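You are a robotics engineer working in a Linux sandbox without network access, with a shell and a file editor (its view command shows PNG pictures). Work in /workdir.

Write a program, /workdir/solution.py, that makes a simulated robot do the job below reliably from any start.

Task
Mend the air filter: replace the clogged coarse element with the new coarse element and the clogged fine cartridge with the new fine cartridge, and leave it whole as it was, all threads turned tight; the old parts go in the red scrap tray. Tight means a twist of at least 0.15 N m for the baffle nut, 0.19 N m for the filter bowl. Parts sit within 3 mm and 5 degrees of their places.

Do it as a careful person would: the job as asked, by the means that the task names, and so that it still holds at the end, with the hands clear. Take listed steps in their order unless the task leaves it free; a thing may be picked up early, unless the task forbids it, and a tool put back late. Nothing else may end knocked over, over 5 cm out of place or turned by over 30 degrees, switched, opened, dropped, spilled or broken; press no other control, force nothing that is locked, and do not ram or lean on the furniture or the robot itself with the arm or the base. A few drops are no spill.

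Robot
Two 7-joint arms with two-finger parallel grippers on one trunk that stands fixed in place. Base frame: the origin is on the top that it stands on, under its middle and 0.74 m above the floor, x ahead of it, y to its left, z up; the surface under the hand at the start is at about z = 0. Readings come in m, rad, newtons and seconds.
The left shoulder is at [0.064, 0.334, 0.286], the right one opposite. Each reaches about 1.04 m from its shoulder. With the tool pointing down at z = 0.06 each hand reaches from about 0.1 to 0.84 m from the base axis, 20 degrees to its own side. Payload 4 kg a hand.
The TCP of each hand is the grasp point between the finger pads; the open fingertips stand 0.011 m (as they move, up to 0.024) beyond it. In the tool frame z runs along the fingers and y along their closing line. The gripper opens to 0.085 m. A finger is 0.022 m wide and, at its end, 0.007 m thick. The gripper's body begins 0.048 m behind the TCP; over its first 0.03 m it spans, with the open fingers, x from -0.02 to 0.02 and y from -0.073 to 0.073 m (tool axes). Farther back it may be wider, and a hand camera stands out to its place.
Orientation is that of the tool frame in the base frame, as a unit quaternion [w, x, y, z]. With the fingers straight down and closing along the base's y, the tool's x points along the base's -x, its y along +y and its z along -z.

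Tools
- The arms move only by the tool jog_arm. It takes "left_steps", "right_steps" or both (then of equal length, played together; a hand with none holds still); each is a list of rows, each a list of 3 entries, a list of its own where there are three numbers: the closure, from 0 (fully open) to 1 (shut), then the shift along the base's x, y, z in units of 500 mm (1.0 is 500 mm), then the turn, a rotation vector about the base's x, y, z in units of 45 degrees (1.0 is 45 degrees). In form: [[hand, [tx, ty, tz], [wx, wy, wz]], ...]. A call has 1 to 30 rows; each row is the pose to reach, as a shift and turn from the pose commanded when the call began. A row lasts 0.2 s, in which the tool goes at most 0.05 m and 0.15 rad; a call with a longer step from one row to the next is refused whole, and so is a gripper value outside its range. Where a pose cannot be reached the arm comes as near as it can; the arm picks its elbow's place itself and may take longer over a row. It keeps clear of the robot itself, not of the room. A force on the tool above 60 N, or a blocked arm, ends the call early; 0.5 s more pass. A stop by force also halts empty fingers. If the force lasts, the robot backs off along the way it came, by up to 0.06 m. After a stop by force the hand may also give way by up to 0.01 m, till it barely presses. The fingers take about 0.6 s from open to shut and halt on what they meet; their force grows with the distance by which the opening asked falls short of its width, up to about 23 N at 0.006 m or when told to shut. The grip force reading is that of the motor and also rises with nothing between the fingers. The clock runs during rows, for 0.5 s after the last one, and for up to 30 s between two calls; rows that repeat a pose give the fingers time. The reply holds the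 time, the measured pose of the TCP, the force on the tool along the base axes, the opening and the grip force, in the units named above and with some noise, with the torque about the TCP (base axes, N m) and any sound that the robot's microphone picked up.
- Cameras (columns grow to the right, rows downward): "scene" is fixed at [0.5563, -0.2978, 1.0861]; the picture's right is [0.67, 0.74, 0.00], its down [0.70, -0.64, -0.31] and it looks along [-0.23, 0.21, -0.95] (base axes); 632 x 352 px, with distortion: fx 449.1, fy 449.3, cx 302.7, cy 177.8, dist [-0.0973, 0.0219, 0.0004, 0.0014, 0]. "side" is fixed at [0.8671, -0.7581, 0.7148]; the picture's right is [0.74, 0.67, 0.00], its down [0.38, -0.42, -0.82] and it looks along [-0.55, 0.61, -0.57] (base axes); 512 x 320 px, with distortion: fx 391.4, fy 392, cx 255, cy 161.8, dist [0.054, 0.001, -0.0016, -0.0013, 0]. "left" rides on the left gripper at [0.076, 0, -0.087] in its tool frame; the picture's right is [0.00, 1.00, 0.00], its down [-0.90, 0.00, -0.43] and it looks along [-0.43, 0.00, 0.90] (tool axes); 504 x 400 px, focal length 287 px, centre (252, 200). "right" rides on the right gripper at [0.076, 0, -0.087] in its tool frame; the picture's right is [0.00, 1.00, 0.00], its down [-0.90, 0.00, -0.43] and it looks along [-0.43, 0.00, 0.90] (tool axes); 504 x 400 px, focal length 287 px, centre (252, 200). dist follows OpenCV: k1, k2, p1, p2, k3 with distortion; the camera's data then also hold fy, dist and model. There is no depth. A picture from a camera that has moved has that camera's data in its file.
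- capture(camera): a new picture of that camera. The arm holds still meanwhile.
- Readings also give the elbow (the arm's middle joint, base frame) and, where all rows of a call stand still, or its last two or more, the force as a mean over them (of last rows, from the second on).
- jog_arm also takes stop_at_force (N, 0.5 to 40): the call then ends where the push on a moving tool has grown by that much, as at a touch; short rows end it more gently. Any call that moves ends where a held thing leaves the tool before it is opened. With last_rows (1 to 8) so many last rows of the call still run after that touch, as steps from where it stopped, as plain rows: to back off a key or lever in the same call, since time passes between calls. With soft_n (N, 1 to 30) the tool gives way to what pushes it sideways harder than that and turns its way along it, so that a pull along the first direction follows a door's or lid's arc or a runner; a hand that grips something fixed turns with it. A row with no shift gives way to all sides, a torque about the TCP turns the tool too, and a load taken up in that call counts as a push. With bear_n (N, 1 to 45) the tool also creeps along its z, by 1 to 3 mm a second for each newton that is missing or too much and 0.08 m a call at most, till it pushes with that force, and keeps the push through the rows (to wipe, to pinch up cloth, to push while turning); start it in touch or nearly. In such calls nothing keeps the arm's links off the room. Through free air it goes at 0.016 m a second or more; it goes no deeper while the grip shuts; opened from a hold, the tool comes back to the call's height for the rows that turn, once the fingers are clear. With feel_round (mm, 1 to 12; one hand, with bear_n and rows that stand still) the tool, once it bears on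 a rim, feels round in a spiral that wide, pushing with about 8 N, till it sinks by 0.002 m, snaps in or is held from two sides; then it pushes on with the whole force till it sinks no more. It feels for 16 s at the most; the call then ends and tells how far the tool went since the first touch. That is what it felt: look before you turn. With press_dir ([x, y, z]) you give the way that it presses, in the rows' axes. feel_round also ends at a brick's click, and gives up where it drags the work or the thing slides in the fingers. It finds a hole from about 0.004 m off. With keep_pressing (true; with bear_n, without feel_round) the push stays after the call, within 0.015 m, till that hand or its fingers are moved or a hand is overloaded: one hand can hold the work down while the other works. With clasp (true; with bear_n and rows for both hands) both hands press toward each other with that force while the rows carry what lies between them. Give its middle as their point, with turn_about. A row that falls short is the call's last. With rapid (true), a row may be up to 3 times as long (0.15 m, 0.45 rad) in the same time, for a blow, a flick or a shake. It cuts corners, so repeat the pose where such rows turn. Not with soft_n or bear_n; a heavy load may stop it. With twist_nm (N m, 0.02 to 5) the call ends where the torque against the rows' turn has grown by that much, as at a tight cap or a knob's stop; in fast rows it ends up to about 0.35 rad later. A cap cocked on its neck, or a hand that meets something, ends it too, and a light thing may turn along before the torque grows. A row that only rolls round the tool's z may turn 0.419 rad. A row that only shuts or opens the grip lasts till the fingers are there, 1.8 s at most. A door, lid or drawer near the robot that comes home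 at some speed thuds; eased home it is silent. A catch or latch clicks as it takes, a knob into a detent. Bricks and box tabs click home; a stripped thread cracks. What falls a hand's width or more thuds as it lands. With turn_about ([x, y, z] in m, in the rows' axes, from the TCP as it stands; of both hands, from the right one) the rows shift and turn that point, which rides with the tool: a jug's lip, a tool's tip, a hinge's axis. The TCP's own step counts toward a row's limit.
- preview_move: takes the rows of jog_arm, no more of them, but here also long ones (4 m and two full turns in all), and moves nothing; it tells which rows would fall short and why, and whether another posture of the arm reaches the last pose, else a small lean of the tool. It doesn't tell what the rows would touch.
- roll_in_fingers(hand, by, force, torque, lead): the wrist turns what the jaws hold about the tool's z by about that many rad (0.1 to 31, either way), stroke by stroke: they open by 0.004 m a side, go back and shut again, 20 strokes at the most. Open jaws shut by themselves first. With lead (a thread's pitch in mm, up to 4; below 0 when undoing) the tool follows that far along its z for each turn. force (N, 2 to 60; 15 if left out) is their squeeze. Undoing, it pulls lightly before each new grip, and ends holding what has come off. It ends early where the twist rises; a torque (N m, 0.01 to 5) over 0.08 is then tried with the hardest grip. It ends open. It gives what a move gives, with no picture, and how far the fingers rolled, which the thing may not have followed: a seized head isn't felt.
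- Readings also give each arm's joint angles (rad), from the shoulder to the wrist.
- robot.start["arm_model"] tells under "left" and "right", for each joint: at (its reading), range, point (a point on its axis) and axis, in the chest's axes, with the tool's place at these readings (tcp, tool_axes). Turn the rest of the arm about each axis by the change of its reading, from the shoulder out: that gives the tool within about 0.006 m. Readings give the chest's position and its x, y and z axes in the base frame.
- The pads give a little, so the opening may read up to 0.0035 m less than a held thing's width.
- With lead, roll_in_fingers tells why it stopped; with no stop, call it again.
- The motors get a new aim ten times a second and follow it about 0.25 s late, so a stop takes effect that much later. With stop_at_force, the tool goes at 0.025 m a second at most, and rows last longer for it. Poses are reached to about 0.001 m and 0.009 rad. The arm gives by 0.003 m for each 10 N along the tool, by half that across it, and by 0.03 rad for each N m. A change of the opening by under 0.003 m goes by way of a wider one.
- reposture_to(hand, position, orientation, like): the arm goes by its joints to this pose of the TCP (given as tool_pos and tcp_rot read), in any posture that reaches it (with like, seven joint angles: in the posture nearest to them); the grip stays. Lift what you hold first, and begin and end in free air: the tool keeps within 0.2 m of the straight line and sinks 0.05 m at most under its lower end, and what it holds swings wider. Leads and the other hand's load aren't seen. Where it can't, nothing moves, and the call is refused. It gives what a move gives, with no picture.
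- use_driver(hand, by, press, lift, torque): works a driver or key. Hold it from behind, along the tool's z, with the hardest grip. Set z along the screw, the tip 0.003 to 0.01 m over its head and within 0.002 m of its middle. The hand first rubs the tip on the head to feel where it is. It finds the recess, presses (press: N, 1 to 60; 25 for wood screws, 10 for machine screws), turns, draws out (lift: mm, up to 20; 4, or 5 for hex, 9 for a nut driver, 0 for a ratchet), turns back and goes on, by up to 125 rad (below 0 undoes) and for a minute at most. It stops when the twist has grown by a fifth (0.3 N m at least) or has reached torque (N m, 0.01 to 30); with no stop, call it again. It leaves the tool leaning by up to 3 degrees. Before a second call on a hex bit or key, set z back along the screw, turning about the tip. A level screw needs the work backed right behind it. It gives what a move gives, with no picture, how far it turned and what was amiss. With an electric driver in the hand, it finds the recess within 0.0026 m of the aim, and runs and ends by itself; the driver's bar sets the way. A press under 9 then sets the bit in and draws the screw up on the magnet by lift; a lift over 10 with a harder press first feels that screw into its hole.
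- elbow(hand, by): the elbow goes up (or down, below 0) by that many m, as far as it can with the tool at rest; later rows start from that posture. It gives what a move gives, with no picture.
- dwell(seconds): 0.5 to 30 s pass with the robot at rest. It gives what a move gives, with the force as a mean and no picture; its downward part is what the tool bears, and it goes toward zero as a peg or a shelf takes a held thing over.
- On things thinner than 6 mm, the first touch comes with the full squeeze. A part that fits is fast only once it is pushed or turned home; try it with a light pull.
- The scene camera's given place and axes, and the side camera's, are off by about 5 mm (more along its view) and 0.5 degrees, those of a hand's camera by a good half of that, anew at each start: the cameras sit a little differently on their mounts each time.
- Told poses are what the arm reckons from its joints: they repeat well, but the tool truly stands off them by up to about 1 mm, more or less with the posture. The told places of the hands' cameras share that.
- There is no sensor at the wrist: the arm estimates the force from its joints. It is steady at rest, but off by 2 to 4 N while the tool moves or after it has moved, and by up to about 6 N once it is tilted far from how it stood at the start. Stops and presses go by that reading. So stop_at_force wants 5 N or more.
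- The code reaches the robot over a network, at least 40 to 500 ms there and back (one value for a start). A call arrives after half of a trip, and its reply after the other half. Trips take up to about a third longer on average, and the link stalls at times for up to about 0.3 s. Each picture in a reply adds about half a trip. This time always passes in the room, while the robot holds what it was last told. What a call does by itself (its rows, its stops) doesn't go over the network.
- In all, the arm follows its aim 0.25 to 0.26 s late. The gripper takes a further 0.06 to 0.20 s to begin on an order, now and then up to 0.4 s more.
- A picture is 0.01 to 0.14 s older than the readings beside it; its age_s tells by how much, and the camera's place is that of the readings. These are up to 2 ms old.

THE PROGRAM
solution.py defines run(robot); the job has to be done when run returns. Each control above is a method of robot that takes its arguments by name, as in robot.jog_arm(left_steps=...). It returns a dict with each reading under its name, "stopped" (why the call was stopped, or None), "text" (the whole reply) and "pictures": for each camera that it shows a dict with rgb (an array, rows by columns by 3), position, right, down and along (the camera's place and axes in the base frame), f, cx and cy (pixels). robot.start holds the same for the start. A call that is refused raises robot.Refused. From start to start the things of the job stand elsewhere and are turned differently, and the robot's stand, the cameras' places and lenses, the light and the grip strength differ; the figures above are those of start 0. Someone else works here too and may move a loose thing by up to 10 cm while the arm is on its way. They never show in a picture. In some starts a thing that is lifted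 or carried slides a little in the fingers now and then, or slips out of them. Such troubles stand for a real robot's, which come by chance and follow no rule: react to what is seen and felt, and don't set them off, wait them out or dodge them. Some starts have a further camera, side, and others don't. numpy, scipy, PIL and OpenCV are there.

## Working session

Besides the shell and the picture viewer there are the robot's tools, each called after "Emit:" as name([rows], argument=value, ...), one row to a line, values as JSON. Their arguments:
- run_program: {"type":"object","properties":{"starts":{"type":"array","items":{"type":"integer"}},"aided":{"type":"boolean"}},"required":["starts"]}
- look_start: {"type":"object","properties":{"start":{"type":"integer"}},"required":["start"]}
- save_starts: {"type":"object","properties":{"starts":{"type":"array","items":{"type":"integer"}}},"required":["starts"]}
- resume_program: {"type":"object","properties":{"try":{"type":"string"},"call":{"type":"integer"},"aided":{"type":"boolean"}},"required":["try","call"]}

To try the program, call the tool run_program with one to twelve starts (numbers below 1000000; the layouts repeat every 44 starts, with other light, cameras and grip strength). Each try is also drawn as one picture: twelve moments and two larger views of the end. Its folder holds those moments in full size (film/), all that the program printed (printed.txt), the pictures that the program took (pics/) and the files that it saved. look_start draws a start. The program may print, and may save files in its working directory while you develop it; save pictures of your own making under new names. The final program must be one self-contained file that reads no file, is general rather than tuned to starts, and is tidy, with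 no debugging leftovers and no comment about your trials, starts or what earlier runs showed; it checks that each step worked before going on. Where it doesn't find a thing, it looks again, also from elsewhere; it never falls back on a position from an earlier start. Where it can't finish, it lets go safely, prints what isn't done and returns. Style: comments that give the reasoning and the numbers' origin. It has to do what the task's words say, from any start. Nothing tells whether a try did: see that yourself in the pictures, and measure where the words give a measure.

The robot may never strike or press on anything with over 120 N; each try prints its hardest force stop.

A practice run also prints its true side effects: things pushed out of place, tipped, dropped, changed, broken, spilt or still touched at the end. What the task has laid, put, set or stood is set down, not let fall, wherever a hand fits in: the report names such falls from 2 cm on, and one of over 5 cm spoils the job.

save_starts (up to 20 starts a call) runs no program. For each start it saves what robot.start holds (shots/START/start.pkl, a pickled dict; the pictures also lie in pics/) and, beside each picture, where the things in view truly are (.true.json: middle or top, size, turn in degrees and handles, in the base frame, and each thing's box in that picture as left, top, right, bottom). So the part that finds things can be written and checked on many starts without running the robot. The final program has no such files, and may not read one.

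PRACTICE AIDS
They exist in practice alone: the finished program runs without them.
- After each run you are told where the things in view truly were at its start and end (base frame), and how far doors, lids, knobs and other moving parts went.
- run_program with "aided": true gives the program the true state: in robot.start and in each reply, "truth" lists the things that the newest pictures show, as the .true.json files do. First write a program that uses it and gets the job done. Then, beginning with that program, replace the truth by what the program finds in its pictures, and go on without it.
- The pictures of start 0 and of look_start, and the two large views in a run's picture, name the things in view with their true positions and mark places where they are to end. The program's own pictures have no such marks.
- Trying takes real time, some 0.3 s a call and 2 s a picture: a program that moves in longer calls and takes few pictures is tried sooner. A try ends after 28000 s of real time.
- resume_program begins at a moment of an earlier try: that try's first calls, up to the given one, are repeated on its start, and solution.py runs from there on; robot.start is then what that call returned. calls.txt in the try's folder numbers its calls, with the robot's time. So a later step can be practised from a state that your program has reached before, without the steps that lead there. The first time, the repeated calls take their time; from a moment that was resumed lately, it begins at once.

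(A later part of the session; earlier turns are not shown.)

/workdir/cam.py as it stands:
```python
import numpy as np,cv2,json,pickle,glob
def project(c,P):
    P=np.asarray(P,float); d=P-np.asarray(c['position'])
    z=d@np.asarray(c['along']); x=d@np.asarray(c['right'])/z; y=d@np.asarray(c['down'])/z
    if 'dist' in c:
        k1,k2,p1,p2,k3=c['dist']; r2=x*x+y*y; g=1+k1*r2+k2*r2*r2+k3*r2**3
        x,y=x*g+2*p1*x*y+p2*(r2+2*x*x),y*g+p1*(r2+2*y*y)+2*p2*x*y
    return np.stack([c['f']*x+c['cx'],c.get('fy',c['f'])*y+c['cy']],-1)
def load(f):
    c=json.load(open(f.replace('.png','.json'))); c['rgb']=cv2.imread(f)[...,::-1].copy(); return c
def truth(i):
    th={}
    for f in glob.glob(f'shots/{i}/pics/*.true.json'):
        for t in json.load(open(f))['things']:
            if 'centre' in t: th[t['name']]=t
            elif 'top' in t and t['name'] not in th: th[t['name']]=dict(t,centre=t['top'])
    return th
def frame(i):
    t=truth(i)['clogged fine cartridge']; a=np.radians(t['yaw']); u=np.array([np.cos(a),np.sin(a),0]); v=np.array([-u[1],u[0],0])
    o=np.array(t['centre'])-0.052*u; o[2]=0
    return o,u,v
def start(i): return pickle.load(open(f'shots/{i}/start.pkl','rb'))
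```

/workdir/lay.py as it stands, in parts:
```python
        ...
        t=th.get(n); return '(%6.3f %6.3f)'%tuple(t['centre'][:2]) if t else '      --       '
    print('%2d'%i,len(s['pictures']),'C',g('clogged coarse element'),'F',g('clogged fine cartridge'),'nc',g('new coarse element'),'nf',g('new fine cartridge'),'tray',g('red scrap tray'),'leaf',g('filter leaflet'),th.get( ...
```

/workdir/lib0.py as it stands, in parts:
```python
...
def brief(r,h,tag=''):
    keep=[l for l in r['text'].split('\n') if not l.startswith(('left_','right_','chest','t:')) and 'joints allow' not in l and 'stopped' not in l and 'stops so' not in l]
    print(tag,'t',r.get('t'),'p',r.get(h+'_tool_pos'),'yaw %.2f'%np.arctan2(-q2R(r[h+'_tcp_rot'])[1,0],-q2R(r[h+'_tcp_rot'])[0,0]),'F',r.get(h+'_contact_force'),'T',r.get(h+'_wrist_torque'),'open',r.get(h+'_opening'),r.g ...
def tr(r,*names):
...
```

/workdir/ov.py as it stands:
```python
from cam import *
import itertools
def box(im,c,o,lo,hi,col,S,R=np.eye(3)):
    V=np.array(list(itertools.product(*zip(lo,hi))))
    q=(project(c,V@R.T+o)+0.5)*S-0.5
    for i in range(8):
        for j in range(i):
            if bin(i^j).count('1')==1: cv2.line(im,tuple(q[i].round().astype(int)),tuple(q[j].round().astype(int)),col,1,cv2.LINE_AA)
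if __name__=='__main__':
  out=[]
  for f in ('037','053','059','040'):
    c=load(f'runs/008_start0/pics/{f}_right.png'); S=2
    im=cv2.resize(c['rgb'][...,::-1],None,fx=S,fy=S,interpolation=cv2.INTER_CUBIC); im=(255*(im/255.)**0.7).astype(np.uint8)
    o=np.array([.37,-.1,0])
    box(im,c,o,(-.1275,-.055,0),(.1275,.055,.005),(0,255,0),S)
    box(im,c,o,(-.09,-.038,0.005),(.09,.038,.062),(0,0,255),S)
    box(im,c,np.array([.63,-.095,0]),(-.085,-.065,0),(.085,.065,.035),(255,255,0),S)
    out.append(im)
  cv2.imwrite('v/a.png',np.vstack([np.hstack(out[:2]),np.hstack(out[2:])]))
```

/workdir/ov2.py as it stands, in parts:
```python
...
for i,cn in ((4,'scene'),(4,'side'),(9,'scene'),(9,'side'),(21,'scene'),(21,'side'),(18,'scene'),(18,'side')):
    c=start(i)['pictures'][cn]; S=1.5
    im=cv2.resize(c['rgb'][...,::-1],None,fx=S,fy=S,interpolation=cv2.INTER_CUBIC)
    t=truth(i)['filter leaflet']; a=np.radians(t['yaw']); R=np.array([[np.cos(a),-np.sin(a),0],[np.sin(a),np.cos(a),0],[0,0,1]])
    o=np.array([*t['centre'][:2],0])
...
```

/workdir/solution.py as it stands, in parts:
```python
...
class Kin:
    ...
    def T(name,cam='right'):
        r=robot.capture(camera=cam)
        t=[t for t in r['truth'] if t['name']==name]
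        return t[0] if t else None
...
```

View /workdir/v/a.png

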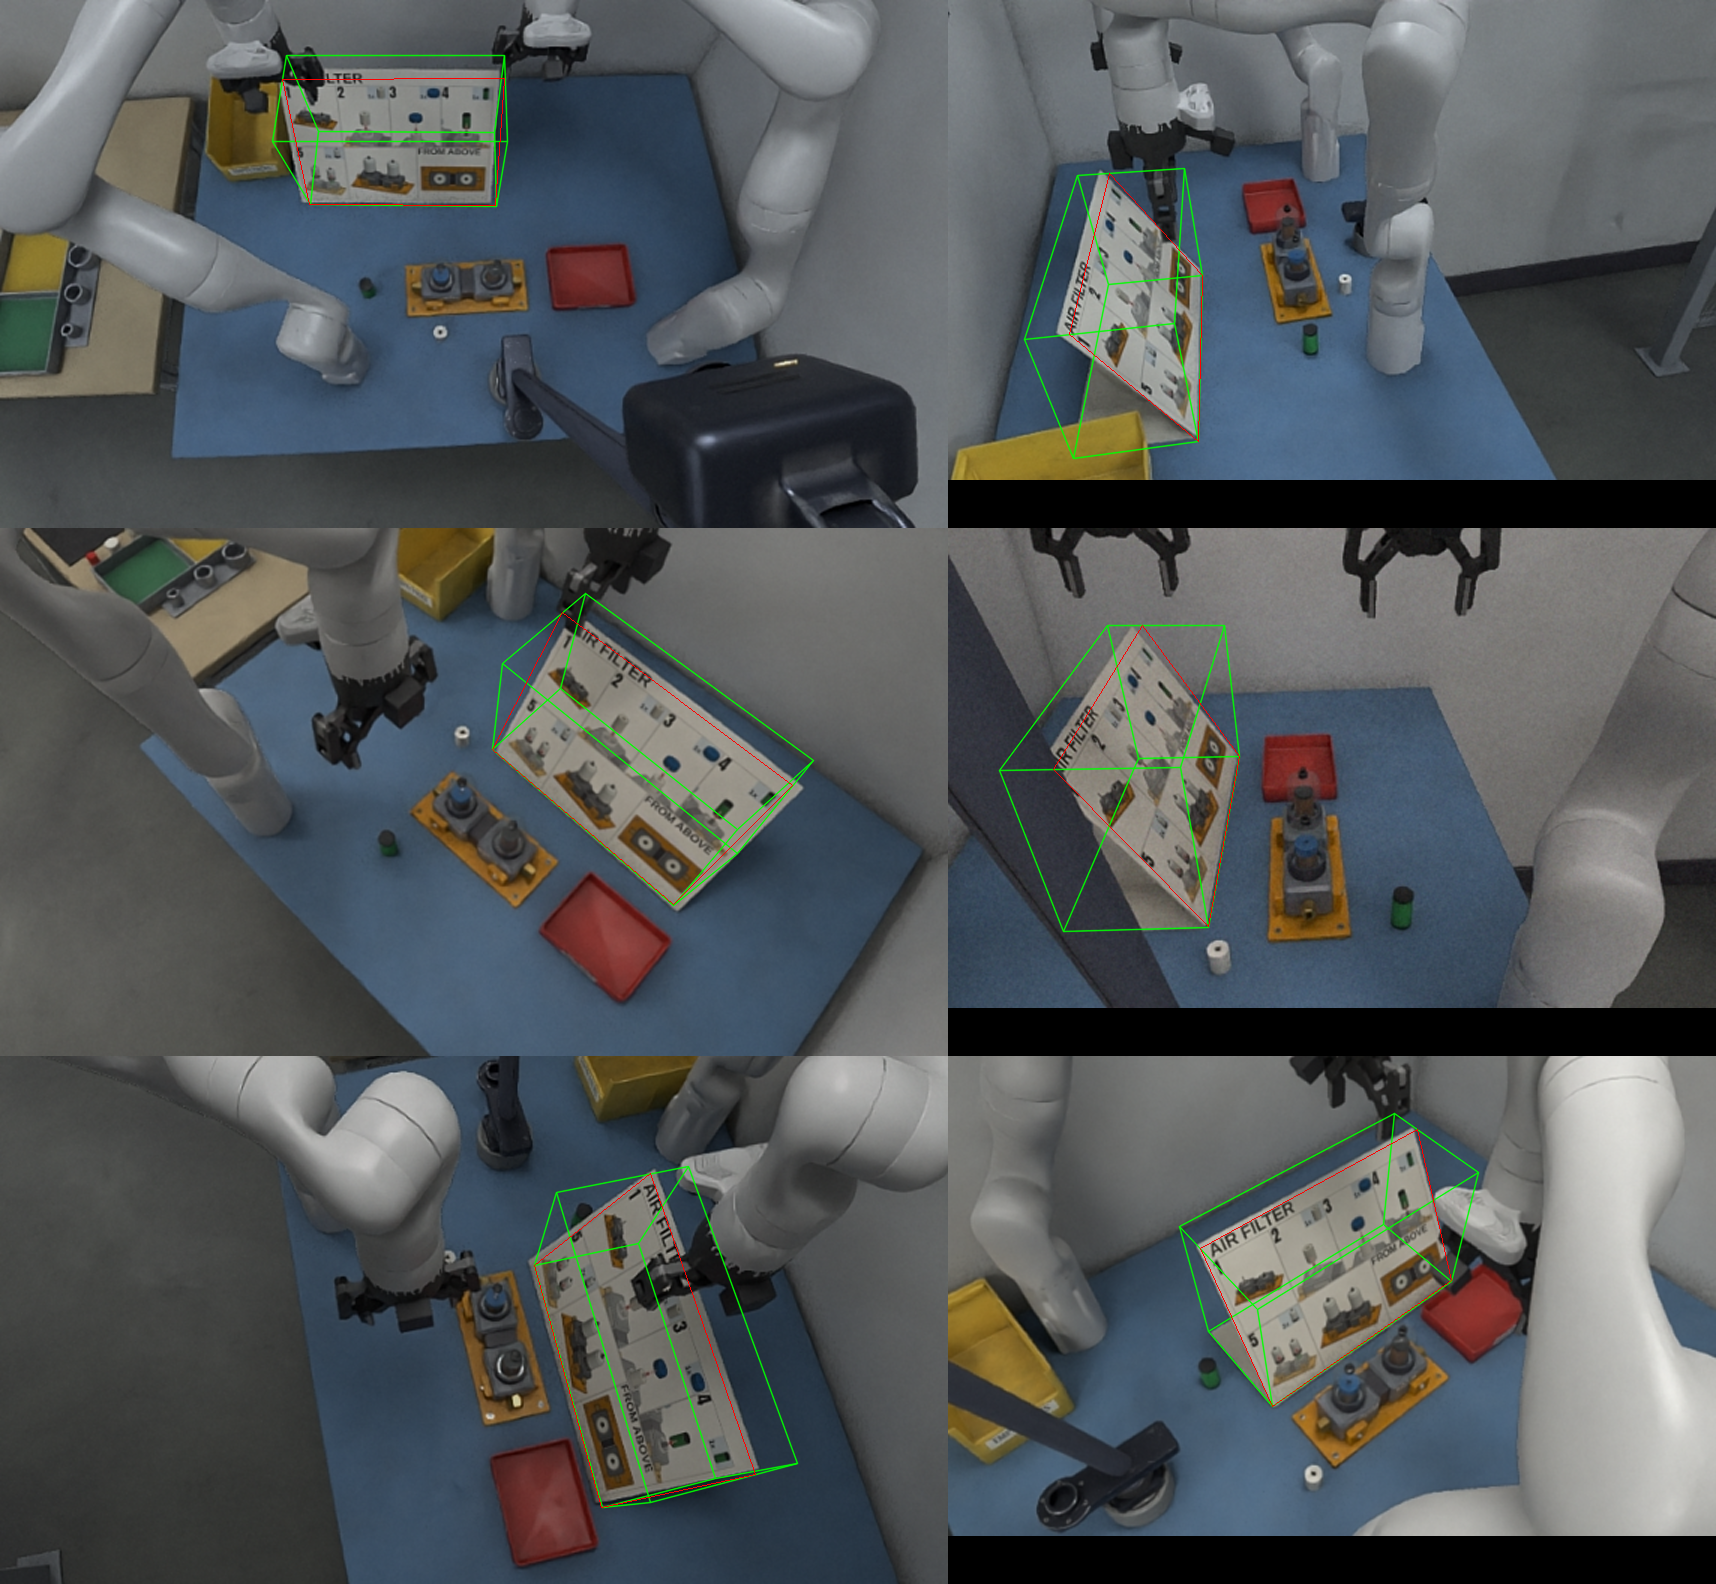

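```bash
mkdir -p /workdir/src && cd /workdir && cat > src/a_head.py <<'EOF'
"""Service a two-stage air filter with a two-armed robot.

The fixed cameras give a rough map of the bench, a hand camera refines each place just before the
hand goes there, and touch gives the last millimetre. All lengths are in metres, all angles in
radians. The sizes of parts, furniture and robot were measured in pictures and by touch.
"""
import itertools
from dataclasses import dataclass, field

import cv2
import numpy as np
from scipy.sparse.csgraph import dijkstra
from scipy.spatial.transform import Rotation

UP = np.array([0.0, 0.0, 1.0])
TURN = 2 * np.pi
FULL_OPENING = 0.085

PLATE = np.array([0.125, 0.055, 0.005])     # half length, half width, thickness
STATION_OFFSET = 0.052                      # from the plate's middle to either filter
HOUSING_TOP = 0.062
TRAY = np.array([0.085, 0.065, 0.035])      # half length, half width, height
TRAY_FLOOR = 0.004
LEAFLET = np.array([0.21, 0.153, 0.265])    # half width, how far its face leans back, height


@dataclass
class Part:
    """A loose part. All are round, so the middle of the foot and the axis give the whole pose."""
    name: str
    colour: str
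    radius: float
    height: float
    width: float            # the opening that the fingers read when they hold it
    grip: float             # the TCP's height above the foot when it is held
    seat: float             # the foot's height when it is fitted
    foot: np.ndarray = None
    axis: np.ndarray = field(default_factory=UP.copy)

    @property
    def middle(self):
        return self.foot + self.axis * self.height / 2

    @property
    def upright(self):
        return self.axis[2] > 0.9


class Setback(Exception):
    """A step did not work; the caller may try again in another way."""


# ------------------------------------------------------------------------------------ geometry

def rotation(vector):
    return Rotation.from_rotvec(vector).as_matrix()


def rotation_vector(matrix):
    return Rotation.from_matrix(matrix).as_rotvec()


def spin(angle):
    """Rotation (or a stack of rotations) about the vertical."""
    return rotation(np.multiply.outer(angle, UP))


def hand_rotation(yaw, lean=0.0):
    """Fingers down, closing along a level line; a positive lean raises the camera's side."""
    return spin(yaw) @ np.diag([-1.0, 1.0, -1.0]) @ rotation(np.multiply.outer(lean, [0, 1.0, 0]))


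def unit(vector):
    return vector / np.maximum(np.linalg.norm(vector, axis=-1, keepdims=True), 1e-9)


def frame_along(axis):
    """A right-handed frame whose z is the given axis."""
    side = unit(np.cross(UP if abs(axis[2]) < 0.9 else [1.0, 0, 0], axis))
    return np.stack([side, np.cross(axis, side), axis], axis=1)


def grid(*ranges):
    return np.array(list(itertools.product(*ranges)), float)


def at_height(point, height):
    return np.array([point[0], point[1], height])


def placed(poses, points):
    """Points given in a thing's own frame, for each of its poses (x, y, yaw) on the bench."""
    poses = np.atleast_2d(poses)
    shift = np.pad(poses[:, :2], ((0, 0), (0, 1)))
    return np.atleast_2d(points) @ spin(poses[:, 2]).transpose(0, 2, 1) + shift[:, None]


def rectangle(half_x, half_y, height, count=12):
    along = np.linspace(-1, 1, count)
    rim = np.vstack([grid(along, (-1, 1)), grid((-1, 1), along[1:-1])])
    return np.column_stack([rim * [half_x, half_y], np.full(len(rim), height)])


def climb(score, start, step, halvings=4):
    """Pattern search for the best score near start. Returns the score and where it is."""
    best, step = np.array(start, float), np.array(step, float)
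    moves = grid(*[(0, -1, 1) if size else (0,) for size in step])
    for _ in range(halvings + 1):
        for _ in range(12):
            scores = score(best + moves * step)
            choice = np.argmax(scores)
            best += moves[choice] * step
            if choice == 0:
                break
        step /= 2
    return scores[choice], best


class Chain:
    """One arm's kinematics, for many postures at once."""

    def __init__(self, start, side):
        model = start["arm_model"][side]
        chest, origin = np.array(start["chest axes"]).T, np.array(start["chest position"])
        self.zero = np.array(model["at"])
        self.low, self.high = np.array(model["range"]).T
        self.points = np.array(model["point"]) @ chest.T + origin
        self.axes = unit(np.array(model["axis"]) @ chest.T)
        self.tcp = chest @ model["tcp"] + origin
        self.rot = rotation(rotation_vector(chest @ np.array(model["tool_axes"]).T))
        self.skews = [np.cross(np.eye(3), axis) for axis in self.axes]

    def forward(self, joints):
        """The TCP, the tool's axes, and each joint's point and axis."""
        change = (np.atleast_2d(joints) - self.zero)[:, :, None, None]
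        rot, shift = np.tile(np.eye(3), (len(change), 1, 1)), np.zeros((len(change), 3))
        points, axes = [], []
        for k, skew in enumerate(self.skews):
            points.append(rot @ self.points[k] + shift)
            axes.append(rot @ self.axes[k])
            rot = rot @ (np.eye(3) + np.sin(change[:, k]) * skew
                         + (1 - np.cos(change[:, k])) * (skew @ skew))
            shift = points[-1] - rot @ self.points[k]
        return rot @ self.tcp + shift, rot @ self.rot, np.stack(points, 1), np.stack(axes, 1)

    def inverse(self, pos, rot, near=None):
        """Joint angles for tool poses, NaN where there are none.

        The third joint, which swings the elbow, is held: at zero (elbow up) or as in near.
        """
        pos, rot = np.reshape(pos, (-1, 3)), np.reshape(rot, (-1, 3, 3))
        count = max(len(pos), len(rot))
        pos, rot = np.broadcast_to(pos, (count, 3)), np.broadcast_to(rot, (count, 3, 3))
        if near is None:
            joints = np.tile([0, 0.6, 0, 1.8, 0, 0.74, 0], (count, 1))
            out = pos - 0.3 * rot[:, :, 2] - self.points[0]
            joints[:, 0] = np.arctan2(out[:, 1], out[:, 0]) * np.sign(self.axes[0, 2])
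            twist = self.forward(joints)[1].transpose(0, 2, 1) @ rot
            sense = np.sign(self.axes[6] @ self.rot[:, 2])
            joints[:, 6] = sense * np.arctan2(twist[:, 1, 0] - twist[:, 0, 1],
                                              twist[:, 0, 0] + twist[:, 1, 1])
        else:
            joints = np.array(np.broadcast_to(near, (count, 7)))
        for _ in range(25):
            tcp, tool, points, axes = self.forward(joints)
            error = np.hstack([pos - tcp, 0.3 * rotation_vector(rot @ tool.transpose(0, 2, 1))])
            if np.abs(error).max() < 1e-4:
                break
            slopes = np.concatenate([np.cross(axes, tcp[:, None] - points), 0.3 * axes], axis=2)
            slopes[:, 2] = 0
            step = np.linalg.solve(slopes @ slopes.transpose(0, 2, 1) + 1e-4 * np.eye(7),
                                   slopes @ error[..., None])[..., 0]
            joints += step / np.maximum(1, 2 * np.abs(step).max(axis=1, keepdims=True))
        if near is None:
            joints = (joints + np.pi) % TURN - np.pi
        joints[np.abs(error).max(axis=1) > 1e-3] = np.nan
        return joints

    def usable(self, joints, slack=1.0):
        """Whether postures keep off the joints' ends.

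        The wrist's roll gets the widest berth: near its end the arm swings the elbow out instead.
        """
        berth = slack * np.array([0.15, 0.1, 0, 0.03, 0.9, 0.1, 0.6])
        stretch = slack * np.array([0, 0, 0, 0.2, 0, 0, 0])
        return ((joints > self.low + berth + stretch) & (joints < self.high - berth)).all(axis=-1)


def hand_balls(opening):
    """The hand as balls (x, y, z, radius) in the tool frame; the first twelve are the fingers."""
    tip = np.interp(opening, [0.03, 0.05, 0.07, 0.085], [0.023, 0.0205, 0.016, 0.011])
    knuckle = np.interp(opening, [0, 0.085], [0.032, 0.075])
    sides = (-1, 1)
    balls = [(x * 0.006, y * (opening / 2 + 0.0065), tip - back, 0.0065)
             for back in (0.006, 0.018, 0.030) for x in sides for y in sides]
    balls += [(x * 0.007, y * (reach - 0.014), z, 0.014) for x in sides for y in sides
              for reach, z in ((knuckle, -0.028), (knuckle / 2 + 0.036, -0.052), (0.068, -0.076))]
    balls += [(0, y * 0.02, -0.068, 0.022) for y in sides]                          # palm
    balls += [(0, 0, z, 0.04) for z in (-0.115, -0.15, -0.19, -0.23, -0.27)]        # body
    balls += [(0.08, 0, -0.095, 0.023), (0.05, 0, -0.1, 0.02), (-0.04, 0, -0.097, 0.023)]  # camera
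    balls += [(0.056, y, -0.15, 0.026) for y in (-0.025, 0, 0.025)]                 # wrist camera
    return np.array(balls)


def link_balls(points):
    """Centres and radii of balls along the upper arm and the forearm."""
    share = np.linspace(0, 1, 8)[:, None]
    upper = points[:, None, 1] + share[1:] * (points[:, None, 3] - points[:, None, 1])
    fore = points[:, None, 3] + share[1:] * (points[:, None, 5] - points[:, None, 3])
    return np.concatenate([upper, fore], axis=1), np.repeat([0.06, 0.055], 7)


def arm_balls(chain, joints, on_hand):
    """Centres (for each posture) and radii of the balls on the hand, then those of the links."""
    tcp, rot, points, _ = chain.forward(joints)
    centres, radii = link_balls(points)
    hand = on_hand[:, :3] @ rot.transpose(0, 2, 1) + tcp[:, None]
    return np.concatenate([hand, centres], axis=1), np.concatenate([on_hand[:, 3], radii])


# The robot's fixed parts as rods (one end, the other end, radius): the mast's foot, bracket, pole
# and head.
MAST = [((0, 0, 0), (0, 0, 0.05), 0.05), ((-0.09, 0, 0.095), (0.05, 0, 0.095), 0.035),
        ((0, 0, 0.11), (-0.155, 0, 0.74), 0.022), ((-0.12, -0.06, 0.85), (-0.12, 0.06, 0.85), 0.08)]


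def column(chain):
    """An arm's column and shoulder, as rods."""
    shoulder = at_height(chain.points[0], chain.points[1, 2])
    return [(at_height(shoulder, 0), shoulder, 0.048), (shoulder - 0.05 * UP, shoulder, 0.064)]

EOF
cat > src/b_vision.py <<'EOF'

# -------------------------------------------------------------------------------------- vision

def ramp(value, zero, one):
    return np.clip((value - zero) / (one - zero), 0, 1)


class View:
    """A picture, sorted into colours, with the camera that took it."""

    def __init__(self, picture):
        self.position = np.array(picture["position"], float)
        self.axes = np.array([picture[name] for name in ("right", "down", "along")], float)
        self.focal = np.array([picture["f"], picture.get("fy", picture["f"])])
        self.centre = np.array([picture["cx"], picture["cy"]])
        self.lens = np.array(picture.get("dist", np.zeros(5)), float)
        self.logs = np.log(cv2.GaussianBlur(picture["rgb"].astype(np.float32), (0, 0), 0.7) + 4)
        self.open = np.ones(self.logs.shape[:2], np.float32)    # 0 where the robot is in the way

        # The bench's blue paint is the reference for white and for brightness. Against grey it
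        # has 0.26 less red and 0.23 more blue than green, in logarithms.
        red, green, blue = np.moveaxis(self.logs, 2, 0)
        red, blue = red - green, blue - green
        paint = (blue - red > 0.28) & (blue > 0.06) & (green > 3.6)
        if paint.sum() > 500:
            red = red - np.median(red[paint]) - 0.26
            blue = blue - np.median(blue[paint]) + 0.23
        light = green - np.median(green[paint] if paint.sum() > 500 else green)
        cool = blue - red
        grey = ramp(np.hypot(red, blue + 0.04), 0.26, 0.16)
        self.colours = {
            "bench": ramp(cool, 0.2, 0.36) * ramp(blue, 0.02, 0.1) * ramp(light, -1.1, -0.8),
            "orange": ramp(blue, -0.35, -0.85) * ramp(red, 0, 0.1) * ramp(red + blue, 0, -0.3),
            "red": ramp(red, 0.2, 0.5) * ramp(red + blue, -0.1, 0.15),
            "paper": grey * ramp(light, -0.1, 0.15),
            "white": grey * ramp(light, -0.45, -0.15),
            "green": ramp(red, -0.2, -0.45) * ramp(blue, -0.05, -0.25),
            "brown": ramp(cool, -0.2, -0.5) * ramp(light, 0, -0.3),
            "blue": ramp(cool, 0.62, 0.9) * ramp(blue, 0.15, 0.3),
            "dark": ramp(light, -0.25, -0.55) * ramp(cool, 0.42, 0.25),
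        }
        self.light = light

    def project(self, points):
        local = (points - self.position) @ self.axes.T
        flat = local[..., :2] / np.maximum(local[..., 2:], 0.01)
        x, y = flat[..., 0], flat[..., 1]
        k1, k2, p1, p2, k3 = self.lens
        r2 = np.minimum(x * x + y * y, 2.0)     # the lens model holds only inside the picture
        gain = 1 + r2 * (k1 + r2 * (k2 + r2 * k3))
        bent = np.stack([x * gain + 2 * p1 * x * y + p2 * (r2 + 2 * x * x),
                         y * gain + 2 * p2 * x * y + p1 * (r2 + 2 * y * y)], axis=-1)
        return bent * self.focal + self.centre

    def ground(self, pixels, height=0.0):
        """Where the rays through these pixels meet a level plane."""
        flat = (np.reshape(pixels, (-1, 1, 2)) - self.centre) / self.focal
        flat = cv2.undistortPoints(flat, np.eye(3), self.lens)[:, 0]
        rays = np.column_stack([flat, np.ones(len(flat))]) @ self.axes
        reach = (height - self.position[2]) / np.minimum(rays[:, 2:], -0.05)
        return self.position + rays * reach

    def read(self, image, points):
        """An image's values at points in space; zero outside of the picture."""
        pixels = np.clip(self.project(points), -9, 9999).astype(np.float32)
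        flat = pixels.reshape(-1, pixels.shape[-2], 2)
        values = np.vstack([cv2.remap(image, flat[k:k + 30000], None, cv2.INTER_LINEAR)
                            for k in range(0, len(flat), 30000)])
        return values.reshape(pixels.shape[:-1] + image.shape[2:])

    def share(self, colour, points):
        """The share of the points that are seen to have this colour."""
        return self.read(self.colours[colour] * self.open, points).mean(axis=-1)

    def hide_balls(self, centres, radii):
        depths = (centres - self.position) @ self.axes[2]
        for pixel, depth, radius in zip(self.project(centres), depths, radii):
            if depth > radius and np.abs(pixel).max() < 3000:
                size = int(self.focal[0] * radius / depth) + 2
                cv2.circle(self.open, tuple(map(int, pixel)), size, 0, -1)

    def hide_hull(self, corners):
        pixels = np.clip(self.project(corners), -3000, 3000).astype(np.int32)
        cv2.fillConvexPoly(self.open, cv2.convexHull(pixels), 0)

    def blobs(self, colour, height, least, most, gap=1):
        """Middles of the patches of a colour whose areas, at that height, lie between two sizes."""
        mask = (self.colours[colour] * self.open > 0.5).astype(np.uint8)
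        mask = cv2.morphologyEx(mask, cv2.MORPH_CLOSE, np.ones((gap, gap), np.uint8))
        _, _, stats, pixels = cv2.connectedComponentsWithStats(mask)
        if len(pixels) < 2:
            return np.zeros((0, 3))
        points = self.ground(pixels[1:], height)
        scale = (points - self.position) @ self.axes[2] / self.focal[0]
        areas = stats[1:, cv2.CC_STAT_AREA] * scale ** 2
        return points[(areas > least) & (areas < most)]


def best_pose(score, seeds, reach, step):
    """The best pose (x, y, yaw) within reach of any seed, with its score."""
    around = np.arange(-reach, reach + step / 2, step)
    offsets = grid(around, around, np.arange(0, np.pi, np.pi / 18))
    results = [(0.0, None)]
    for seed in seeds:
        poses = offsets + at_height(seed, 0)
        results.append(climb(score, poses[np.argmax(score(poses))], (step / 2, step / 2, 0.08), 5))
    return max(results, key=lambda result: result[0])


def plate_score(view, band):
    """Scores poses by an orange rim with the bench just outside and grey housings inside."""
    inner, outer = (rectangle(*(PLATE[:2] + side * band), PLATE[2], 20) for side in (-1, 1))
    housings = rectangle(0.07, 0.022, HOUSING_TOP, 6)
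    return lambda poses: (view.share("orange", placed(poses, inner))
                          - view.share("orange", placed(poses, outer))
                          + view.share("bench", placed(poses, outer))
                          - view.share("orange", placed(poses, housings))) / 2


def find_plate(views):
    seeds = np.vstack([view.blobs("orange", 0, 0.002, 0.04, 5) for view in views])
    found = [best_pose(plate_score(view, 0.007), seeds, 0.075, 0.015) for view in views]
    score, pose = max(found, key=lambda result: result[0])
    return pose if score > 0.35 else None


def nut_vote(view, plate):
    """Above zero if the blue nut shows on the plate's first filter, below zero on its second."""
    top = grid(*[np.linspace(-0.012, 0.012, 5)] * 2, [0.105])
    first, second = (placed(plate, top + [side * STATION_OFFSET, 0, 0]) for side in (-1, 1))
    cool = np.clip(view.logs[..., 2] - view.logs[..., 0], 0, 1) * view.open
    return (view.read(cool, first) - view.read(cool, second)).mean()


def find_tray(views):
    def score(view):
        inner, outer = (rectangle(*(TRAY[:2] + band), TRAY[2]) for band in (-0.007, 0.006))
        beside = rectangle(*(TRAY[:2] + 0.006), 0)
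        floor = rectangle(0.04, 0.03, TRAY[2], 4)

        def value(poses):
            # Where a wall's outside shows, the red reaches past the rim but not past the foot.
            spill = np.minimum(*(view.read(view.colours["red"], placed(poses, ring))
                                 for ring in (outer, beside))).mean(axis=-1)
            return (view.share("red", placed(poses, np.vstack([inner, floor]))) - spill
                    - view.share("bench", placed(poses, inner)))
        return value

    found = [best_pose(score(view), view.blobs("red", TRAY[2], 0.002, 0.05, 3), 0.045, 0.015)
             for view in views]
    score, pose = max(found, key=lambda result: result[0])
    return pose if score > 0.45 else None


def leaflet_face(across, up):
    """Points on the leaflet's face, from the middle of its lower edge; 1 is its rim."""
    return grid(across, up)[:, [0, 1, 1]] * LEAFLET


def find_leaflet(views, plate):
    """The leaflet is a sheet that hides the bench, with bench before and beside it."""
    face = leaflet_face(np.linspace(-0.96, 0.96, 12), np.linspace(0.03, 0.97, 8))
    rim = np.vstack([leaflet_face(np.linspace(-0.96, 0.96, 16), [0.03]),
                     leaflet_face((-0.96, 0.96), np.linspace(0.03, 0.97, 8))])
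    beside = np.vstack([grid(np.linspace(-0.2, 0.2, 16), [-0.01], [0]),
                        leaflet_face((-1.05, 1.05), np.linspace(0.03, 0.97, 8))])

    def score(poses):
        return sum(view.share("paper", placed(poses, np.vstack([face, rim])))
                   - 3 * view.share("bench", placed(poses, np.vstack([face, rim])))
                   + view.share("bench", placed(poses, beside)) for view in views)

    # It stands beside the filter and faces it, so that whoever works there can read it.
    offsets = grid(np.arange(-0.3, 0.31, 0.03), np.arange(0.06, 0.42, 0.03),
                   np.arange(-0.6, 0.61, 0.15))
    poses = np.column_stack([placed(plate, offsets * [1, 1, 0])[0, :, :2], offsets[:, 2] + plate[2]])
    found = [climb(score, pose, (0.015, 0.015, 0.07)) for pose in poses[np.argsort(-score(poses))[:5]]]
    return max(found, key=lambda result: result[0])


def bench_points(view):
    """Points of the bench's top that a picture shows. Specks and the dark blue sign are left out."""
    mask = (view.colours["bench"] * view.open > 0.9) & (view.light > -0.45)
    mask = cv2.morphologyEx(mask.astype(np.uint8), cv2.MORPH_OPEN, np.ones((11, 11), np.uint8))
    pixels = 3 * np.argwhere(mask[::3, ::3])[:, ::-1]
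    return view.ground(pixels) if len(pixels) else np.zeros((0, 3))

EOF
cat > t_scene.py <<'EOF'
exec(open('src/a_head.py').read()); exec(open('src/b_vision.py').read())
import cam,time,sys
def mkview(s,name):
    v=View(s['pictures'][name])
    for side in ('left','right'):
        ch=Chain(s,side); c,r=arm_balls(ch,np.array(s[side+'_joint angles']),hand_balls(s[side+'_opening'])); c=c[0]
        if name==side: k=np.linalg.norm(c-v.position,axis=1)>0.05; k[24:38]=False; c,r=c[k],r[k]
        v.hide_balls(c,r)
        for a,b,rr in column(ch)+MAST:
            n=int(np.linalg.norm(np.subtract(a,b))/rr*1.5)+2; v.hide_balls(np.linspace(a,b,n),np.full(n,rr))
    return v
wrap=lambda a,m=2*np.pi:(a+m/2)%m-m/2
if __name__=='__main__':
  for i in range(48):
    s=cam.start(i); t0=time.time(); V={n:mkview(s,n) for n in s['pictures']}
    views=[V['scene']]+([V['side']] if len(sys.argv)>1 else [])
    o,u,v=cam.frame(i); ya=np.arctan2(u[1],u[0]); T=cam.truth(i)
    p=find_plate(views)
    if p is None: print(i,'NO PLATE'); continue
    vote=sum(nut_vote(w,p) for w in views)
    if vote<0: p[2]+=np.pi
    tr=find_tray(views); sc,lf=find_leaflet(views,p)
    out='%2d plate %3.0f %3.0f %4.1f vote %.2f'%(i,*(1000*(p[:2]-o[:2])),np.degrees(wrap(p[2]-ya)),abs(vote))
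    out+=' tray '+('%3.0f %3.0f %4.1f'%(*(1000*(tr[:2]-T['red scrap tray']['centre'][:2])),np.degrees(wrap(tr[2]-ya,np.pi))) if tr is not None else '    NONE    ')
    if 'filter leaflet' in T:
        t=T['filter leaflet']; a=np.radians(t['yaw']); e=(lf[:2]-t['centre'][:2])@spin(a)[:2,:2]+[0,.0965]
        out+=' leaf %.2f %3.0f %3.0f %4.1f'%(sc,*(1000*e),np.degrees(wrap(lf[2]-a)))
    else: out+=' leaf %.2f %s'%(sc,lf.round(2))
    B=np.vstack([bench_points(V[n]) for n in V if n!='side']); B=(B-at_height(p,0))@spin(p[2])
    out+=' bench u %.2f %.2f v %.2f %.2f'%(*np.percentile(B[:,0],[.05,99.95]),*np.percentile(B[:,1],[.05,99.95]))
    print(out,'%.1fs'%(time.time()-t0))
EOF
python t_scene.py
```

```text
 0 plate -153 -108 -30.0 vote 0.00 tray   6  11  0.0 leaf 1.70  -0  17  0.0 bench u -0.56 0.72 v -0.14 0.91 0.6s
 1 plate 255 326 60.0 vote 0.03 tray     NONE     leaf 0.90 -585 795 76.1 bench u -0.60 0.67 v -0.82 0.24 0.4s
 2 plate   2   2 -0.3 vote 0.36 tray  -0   2  0.0 leaf 1.58  -3   6 -0.3 bench u -0.59 0.59 v -0.21 0.52 0.3s
 3 plate  -1   1 -0.1 vote 0.39 tray  -3   2 -0.6 leaf 1.49   1   0 -2.0 bench u -0.60 0.59 v -0.31 0.53 0.5s
 4 plate -30 117 90.0 vote 0.09 tray     NONE     leaf 0.90 -11 185 64.7 bench u -0.28 0.56 v -0.71 0.50 0.6s
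 5 plate 253 244 -134.6 vote 0.00 tray -13  -5  0.0 leaf 0.93 528 -195 -103.7 bench u -0.39 0.96 v -0.60 0.59 0.3s
6 NO PLATE
 7 plate  14  13  0.9 vote 0.25 tray  13  10  1.1 leaf 1.70  10  14 -0.4 bench u -0.61 0.60 v -0.33 0.52 0.3s
 8 plate -26 143 110.6 vote 0.06 tray   3   7  0.7 leaf 0.58 -669 -32 82.3 bench u -0.39 0.58 v -0.87 0.49 0.3s
 9 plate   8  -6 -0.4 vote 0.50 tray  13  -8  0.0 leaf 1.86   9   1 -0.4 bench u -0.58 0.60 v -0.32 0.53 0.4s
10 plate   9  19  0.1 vote 0.37 tray  11  21  0.6 leaf 1.58 -25   4  0.2 bench u -0.59 0.61 v -0.31 0.52 0.3s
11 plate  -2   6  0.0 vote 0.50 tray  -3   8  0.0 leaf 1.32  11  14  0.6 bench u -0.58 0.60 v -0.32 0.53 0.4s
12 plate -112   3 -102.9 vote 0.46 tray     NONE     leaf 1.05 -50 135 -143.3 bench u -0.64 0.32 v -0.53 0.75 0.3s
13 plate 208 312 -89.9 vote 0.01 tray     NONE     leaf 0.88 -213 239 -90.8 bench u -0.31 0.53 v -0.28 0.91 0.4s
14 plate -14  -1  0.0 vote 0.36 tray -12  -2  0.0 leaf 1.74 -12   8 -0.6 bench u -0.60 0.60 v -0.32 0.53 0.5s
15 plate   5   1  0.4 vote 0.33 tray   7   0  0.0 leaf 1.35   2  11  1.0 bench u -0.60 0.60 v -0.31 0.52 0.3s
16 plate  45  72 87.9 vote 0.42 tray   2   3  1.7 leaf 0.38 [ 0.31 -0.48  2.52] bench u -0.29 0.57 v -0.53 0.67 0.3s
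17 plate  54  45 -88.9 vote 0.49 tray -14   2  0.0 leaf 0.67  57 186 -116.4 bench u -0.48 0.36 v -0.63 0.53 0.5s
18 plate 150 -165 -169.0 vote 0.01 tray     NONE     leaf 0.47 617 -99 167.2 bench u -0.47 0.71 v -0.37 0.52 0.4s
19 plate  40  72 -94.0 vote 0.31 tray   1   8 -1.4 leaf 1.00 767 -478 -97.6 bench u -0.52 0.37 v -0.54 0.66 0.7s
20 NO PLATE
21 plate  63 -79 89.4 vote 0.44 tray  -9 -11  0.0 leaf 0.46 -368 -500 109.9 bench u -0.25 0.61 v -0.54 0.66 0.4s
22 plate  -3  -1 -0.1 vote 0.53 tray  -2  -1  0.0 leaf 1.64  -4   6  1.6 bench u -0.44 0.60 v -0.32 0.53 0.3s
23 plate  72 -68 87.6 vote 0.44 tray   5  -2 -1.7 leaf 0.64  81  86 47.2 bench u -0.26 0.61 v -0.52 0.66 0.3s
24 plate  47 -68 -89.9 vote 0.43 tray  11   2 -2.9 leaf 0.78 621  14 -84.0 bench u -0.49 0.35 v -0.67 0.52 0.4s
25 plate  -3   8  1.1 vote 0.35 tray     NONE     leaf 1.71  -2   9  1.2 bench u -0.59 0.60 v -0.32 0.53 0.3s
26 plate  -3  -4  0.4 vote 0.54 tray  -2  -3  0.0 leaf 1.83  -4   3 -0.1 bench u -0.48 0.60 v -0.32 0.53 0.5s
27 plate -88 190 115.4 vote 0.01 tray   6  10 -1.1 leaf 0.63 -678 105 73.1 bench u -0.48 0.60 v -0.86 0.44 0.3s
28 NO PLATE
29 plate   1   7  0.4 vote 0.45 tray     NONE     leaf 1.56   2  13 -0.3 bench u -0.60 0.60 v -0.32 0.52 0.3s
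30 plate 166 350 -107.7 vote 0.00 tray  -3   8 -0.1 leaf 1.16 -86 159 -134.1 bench u -0.60 0.51 v -0.19 1.01 0.5s
31 plate  90   2 -84.9 vote 0.30 tray -12   3  0.0 leaf 0.89  22 154 -134.8 bench u -0.49 0.35 v -0.70 0.53 0.5s
32 plate 263 318 78.3 vote 0.02 tray  -1  12 -0.6 leaf 0.98 -648 360 66.1 bench u -0.58 0.42 v -0.97 0.21 0.4s
33 plate   3  -4 -0.6 vote 0.36 tray  -0  -4  1.3 leaf 1.62   7   1 -0.2 bench u -0.59 0.59 v -0.31 0.53 0.4s
34 plate  75  70 -88.6 vote 0.29 tray   6   1  0.6 leaf 0.92  42 187 -113.3 bench u -0.45 0.39 v -0.55 0.53 0.4s
35 plate   0 -15  0.6 vote 0.41 tray   2 -12  0.0 leaf 1.75   1 -13  2.1 bench u -0.59 0.60 v -0.31 0.54 0.3s
36 plate  -9  -2 -0.4 vote 0.44 tray  -8  -3  1.1 leaf 1.27  -3  -2  1.1 bench u -0.54 0.60 v -0.31 0.53 0.3s
37 plate  45 -81 -101.7 vote 0.44 tray  10 -10 -0.6 leaf 0.68 535 -130 -108.9 bench u -0.56 0.46 v -0.71 0.56 0.3s
38 plate  71  33 -91.3 vote 0.44 tray  -1  -4  0.0 leaf 0.48  71 189 -110.9 bench u -0.50 0.35 v -0.46 0.53 0.4s
39 plate  43 -68 -89.9 vote 0.46 tray   4   1  0.0 leaf 0.42 397 -153 -98.3 bench u -0.49 0.36 v -0.67 0.52 0.3s
40 NO PLATE
41 plate  -6   4 -0.4 vote 0.40 tray     NONE     leaf 1.35  -2  -2  0.9 bench u -0.51 0.60 v -0.20 0.53 0.4s
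42 plate  66 -68 -91.6 vote 0.49 tray  10   4 -0.6 leaf 0.50 418  41 -98.2 bench u -0.48 0.37 v -0.66 0.51 0.3s
43 plate 269 302 65.4 vote 0.03 tray   0 -11  0.9 leaf 0.66 -822  76 110.1 bench u -0.39 0.58 v -1.05 0.18 0.4s
44 plate -69   1 -93.3 vote 0.46 tray  -2  -6 -0.6 leaf 0.70 -57 145 -47.0 bench u -0.53 0.32 v -0.53 0.66 0.4s
45 plate -17   6 -0.2 vote 0.52 tray -19   8  0.9 leaf 1.63  -9 -12  0.1 bench u -0.58 0.60 v -0.31 0.55 0.3s
46 plate  48 -72 -90.7 vote 0.43 tray -10  -0  0.6 leaf 1.07 -41 135 -148.1 bench u -0.48 0.37 v -0.67 0.52 0.4s
47 NO PLATE
```

```bash
cd /workdir && cat > t_cls.py <<'EOF'
from t_scene import *
COL=dict(bench=(90,60,30),orange=(0,150,255),red=(0,0,255),white=(255,255,255),green=(0,255,0),brown=(30,70,140),blue=(255,80,0),dark=(130,0,130))
def cls(v):
    im=np.zeros(v.open.shape+(3,),np.float32)
    for k,c in COL.items(): a=v.colours[k][...,None]; im=im*(1-a)+a*np.array(c)
    return (im*(0.4+0.6*v.open[...,None])).astype(np.uint8)
if __name__=='__main__':
    out=[]
    for i in map(int,sys.argv[2:]):
        s=cam.start(i); v=mkview(s,sys.argv[1]); out.append(np.hstack([s['pictures'][sys.argv[1]]['rgb'][...,::-1],cls(v)]))
    cv2.imwrite('v/a.png',np.vstack([np.hstack(out[k:k+2]) for k in range(0,len(out),2)]))
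EOF
python t_cls.py scene 0 1 4 6 13 20 25 41
```

```text
(no output)
```

View /workdir/v/a.png

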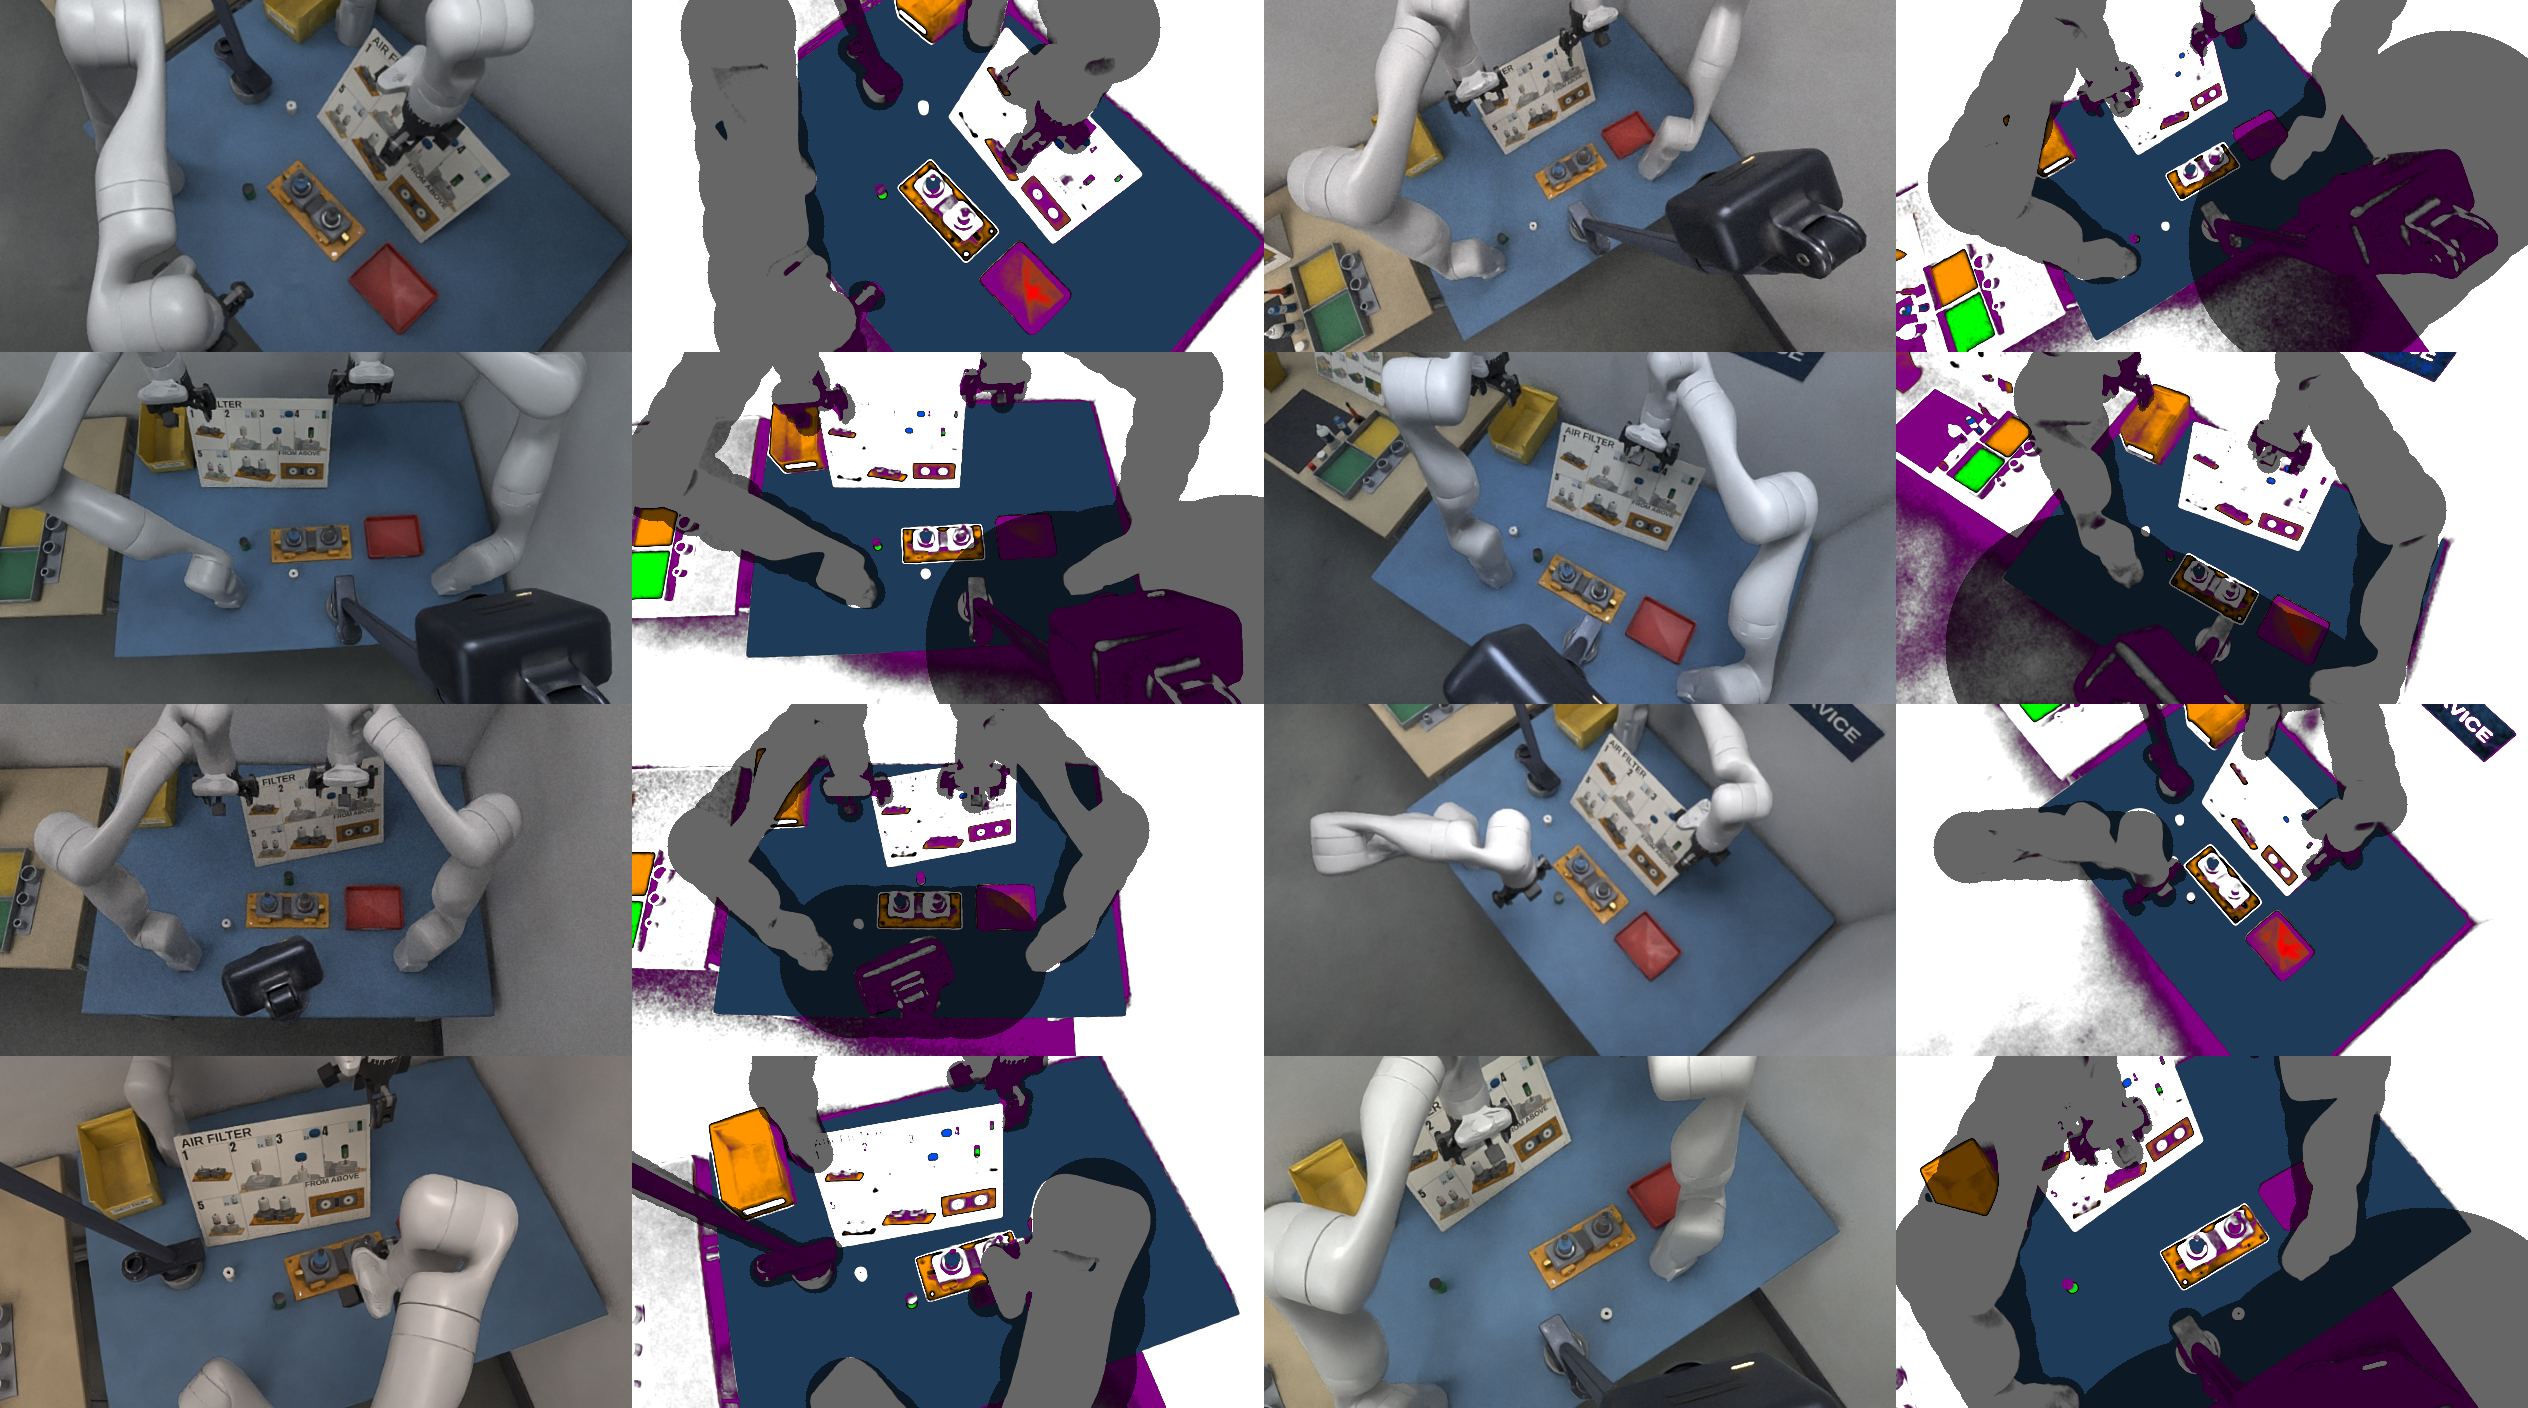

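```bash
cd /workdir && cat > t_head.py <<'EOF'
from t_scene import *
obs={13:(272,268),10:(505,122),19:(412,183),1:(500,205),4:(512,292),6:(265,325)}
A=np.zeros((3,3));b=np.zeros(3)
for i,px in obs.items():
    v=View(cam.start(i)['pictures']['scene']); d=unit(v.ground(np.array(px,float))[0]-v.position); M=np.eye(3)-np.outer(d,d); A+=M;b+=M@v.position; print(i,v.position)
X=np.linalg.solve(A,b);print(X)
from ov import box
out=[]
for i in obs:
    c=cam.start(i)['pictures']['scene']; im=c['rgb'][...,::-1].copy()
    box(im,c,X,(-.04,-.06,-.035),(.04,.06,.035),(0,255,0),1); out.append(im)
    for z in np.arange(0.11,0.75,0.1): cv2.circle(im,tuple(cam.project(c,[-(z-.11)*.155/.63,0,z]).astype(int)),2,(0,0,255),-1)
cv2.imwrite('v/a.png',np.vstack([np.hstack(out[:3]),np.hstack(out[3:])]))
EOF
python t_head.py
```

```text
13 [-0.2077 -0.0243  1.3246]
10 [-0.1207  0.3849  1.3625]
19 [-0.1407  0.2685  1.4001]
1 [-0.0928  0.1329  1.0331]
4 [-0.1174  0.1368  1.0736]
6 [-0.0984 -0.0127  1.0765]
[-0.12315699  0.00505765  0.8581666 ]
```

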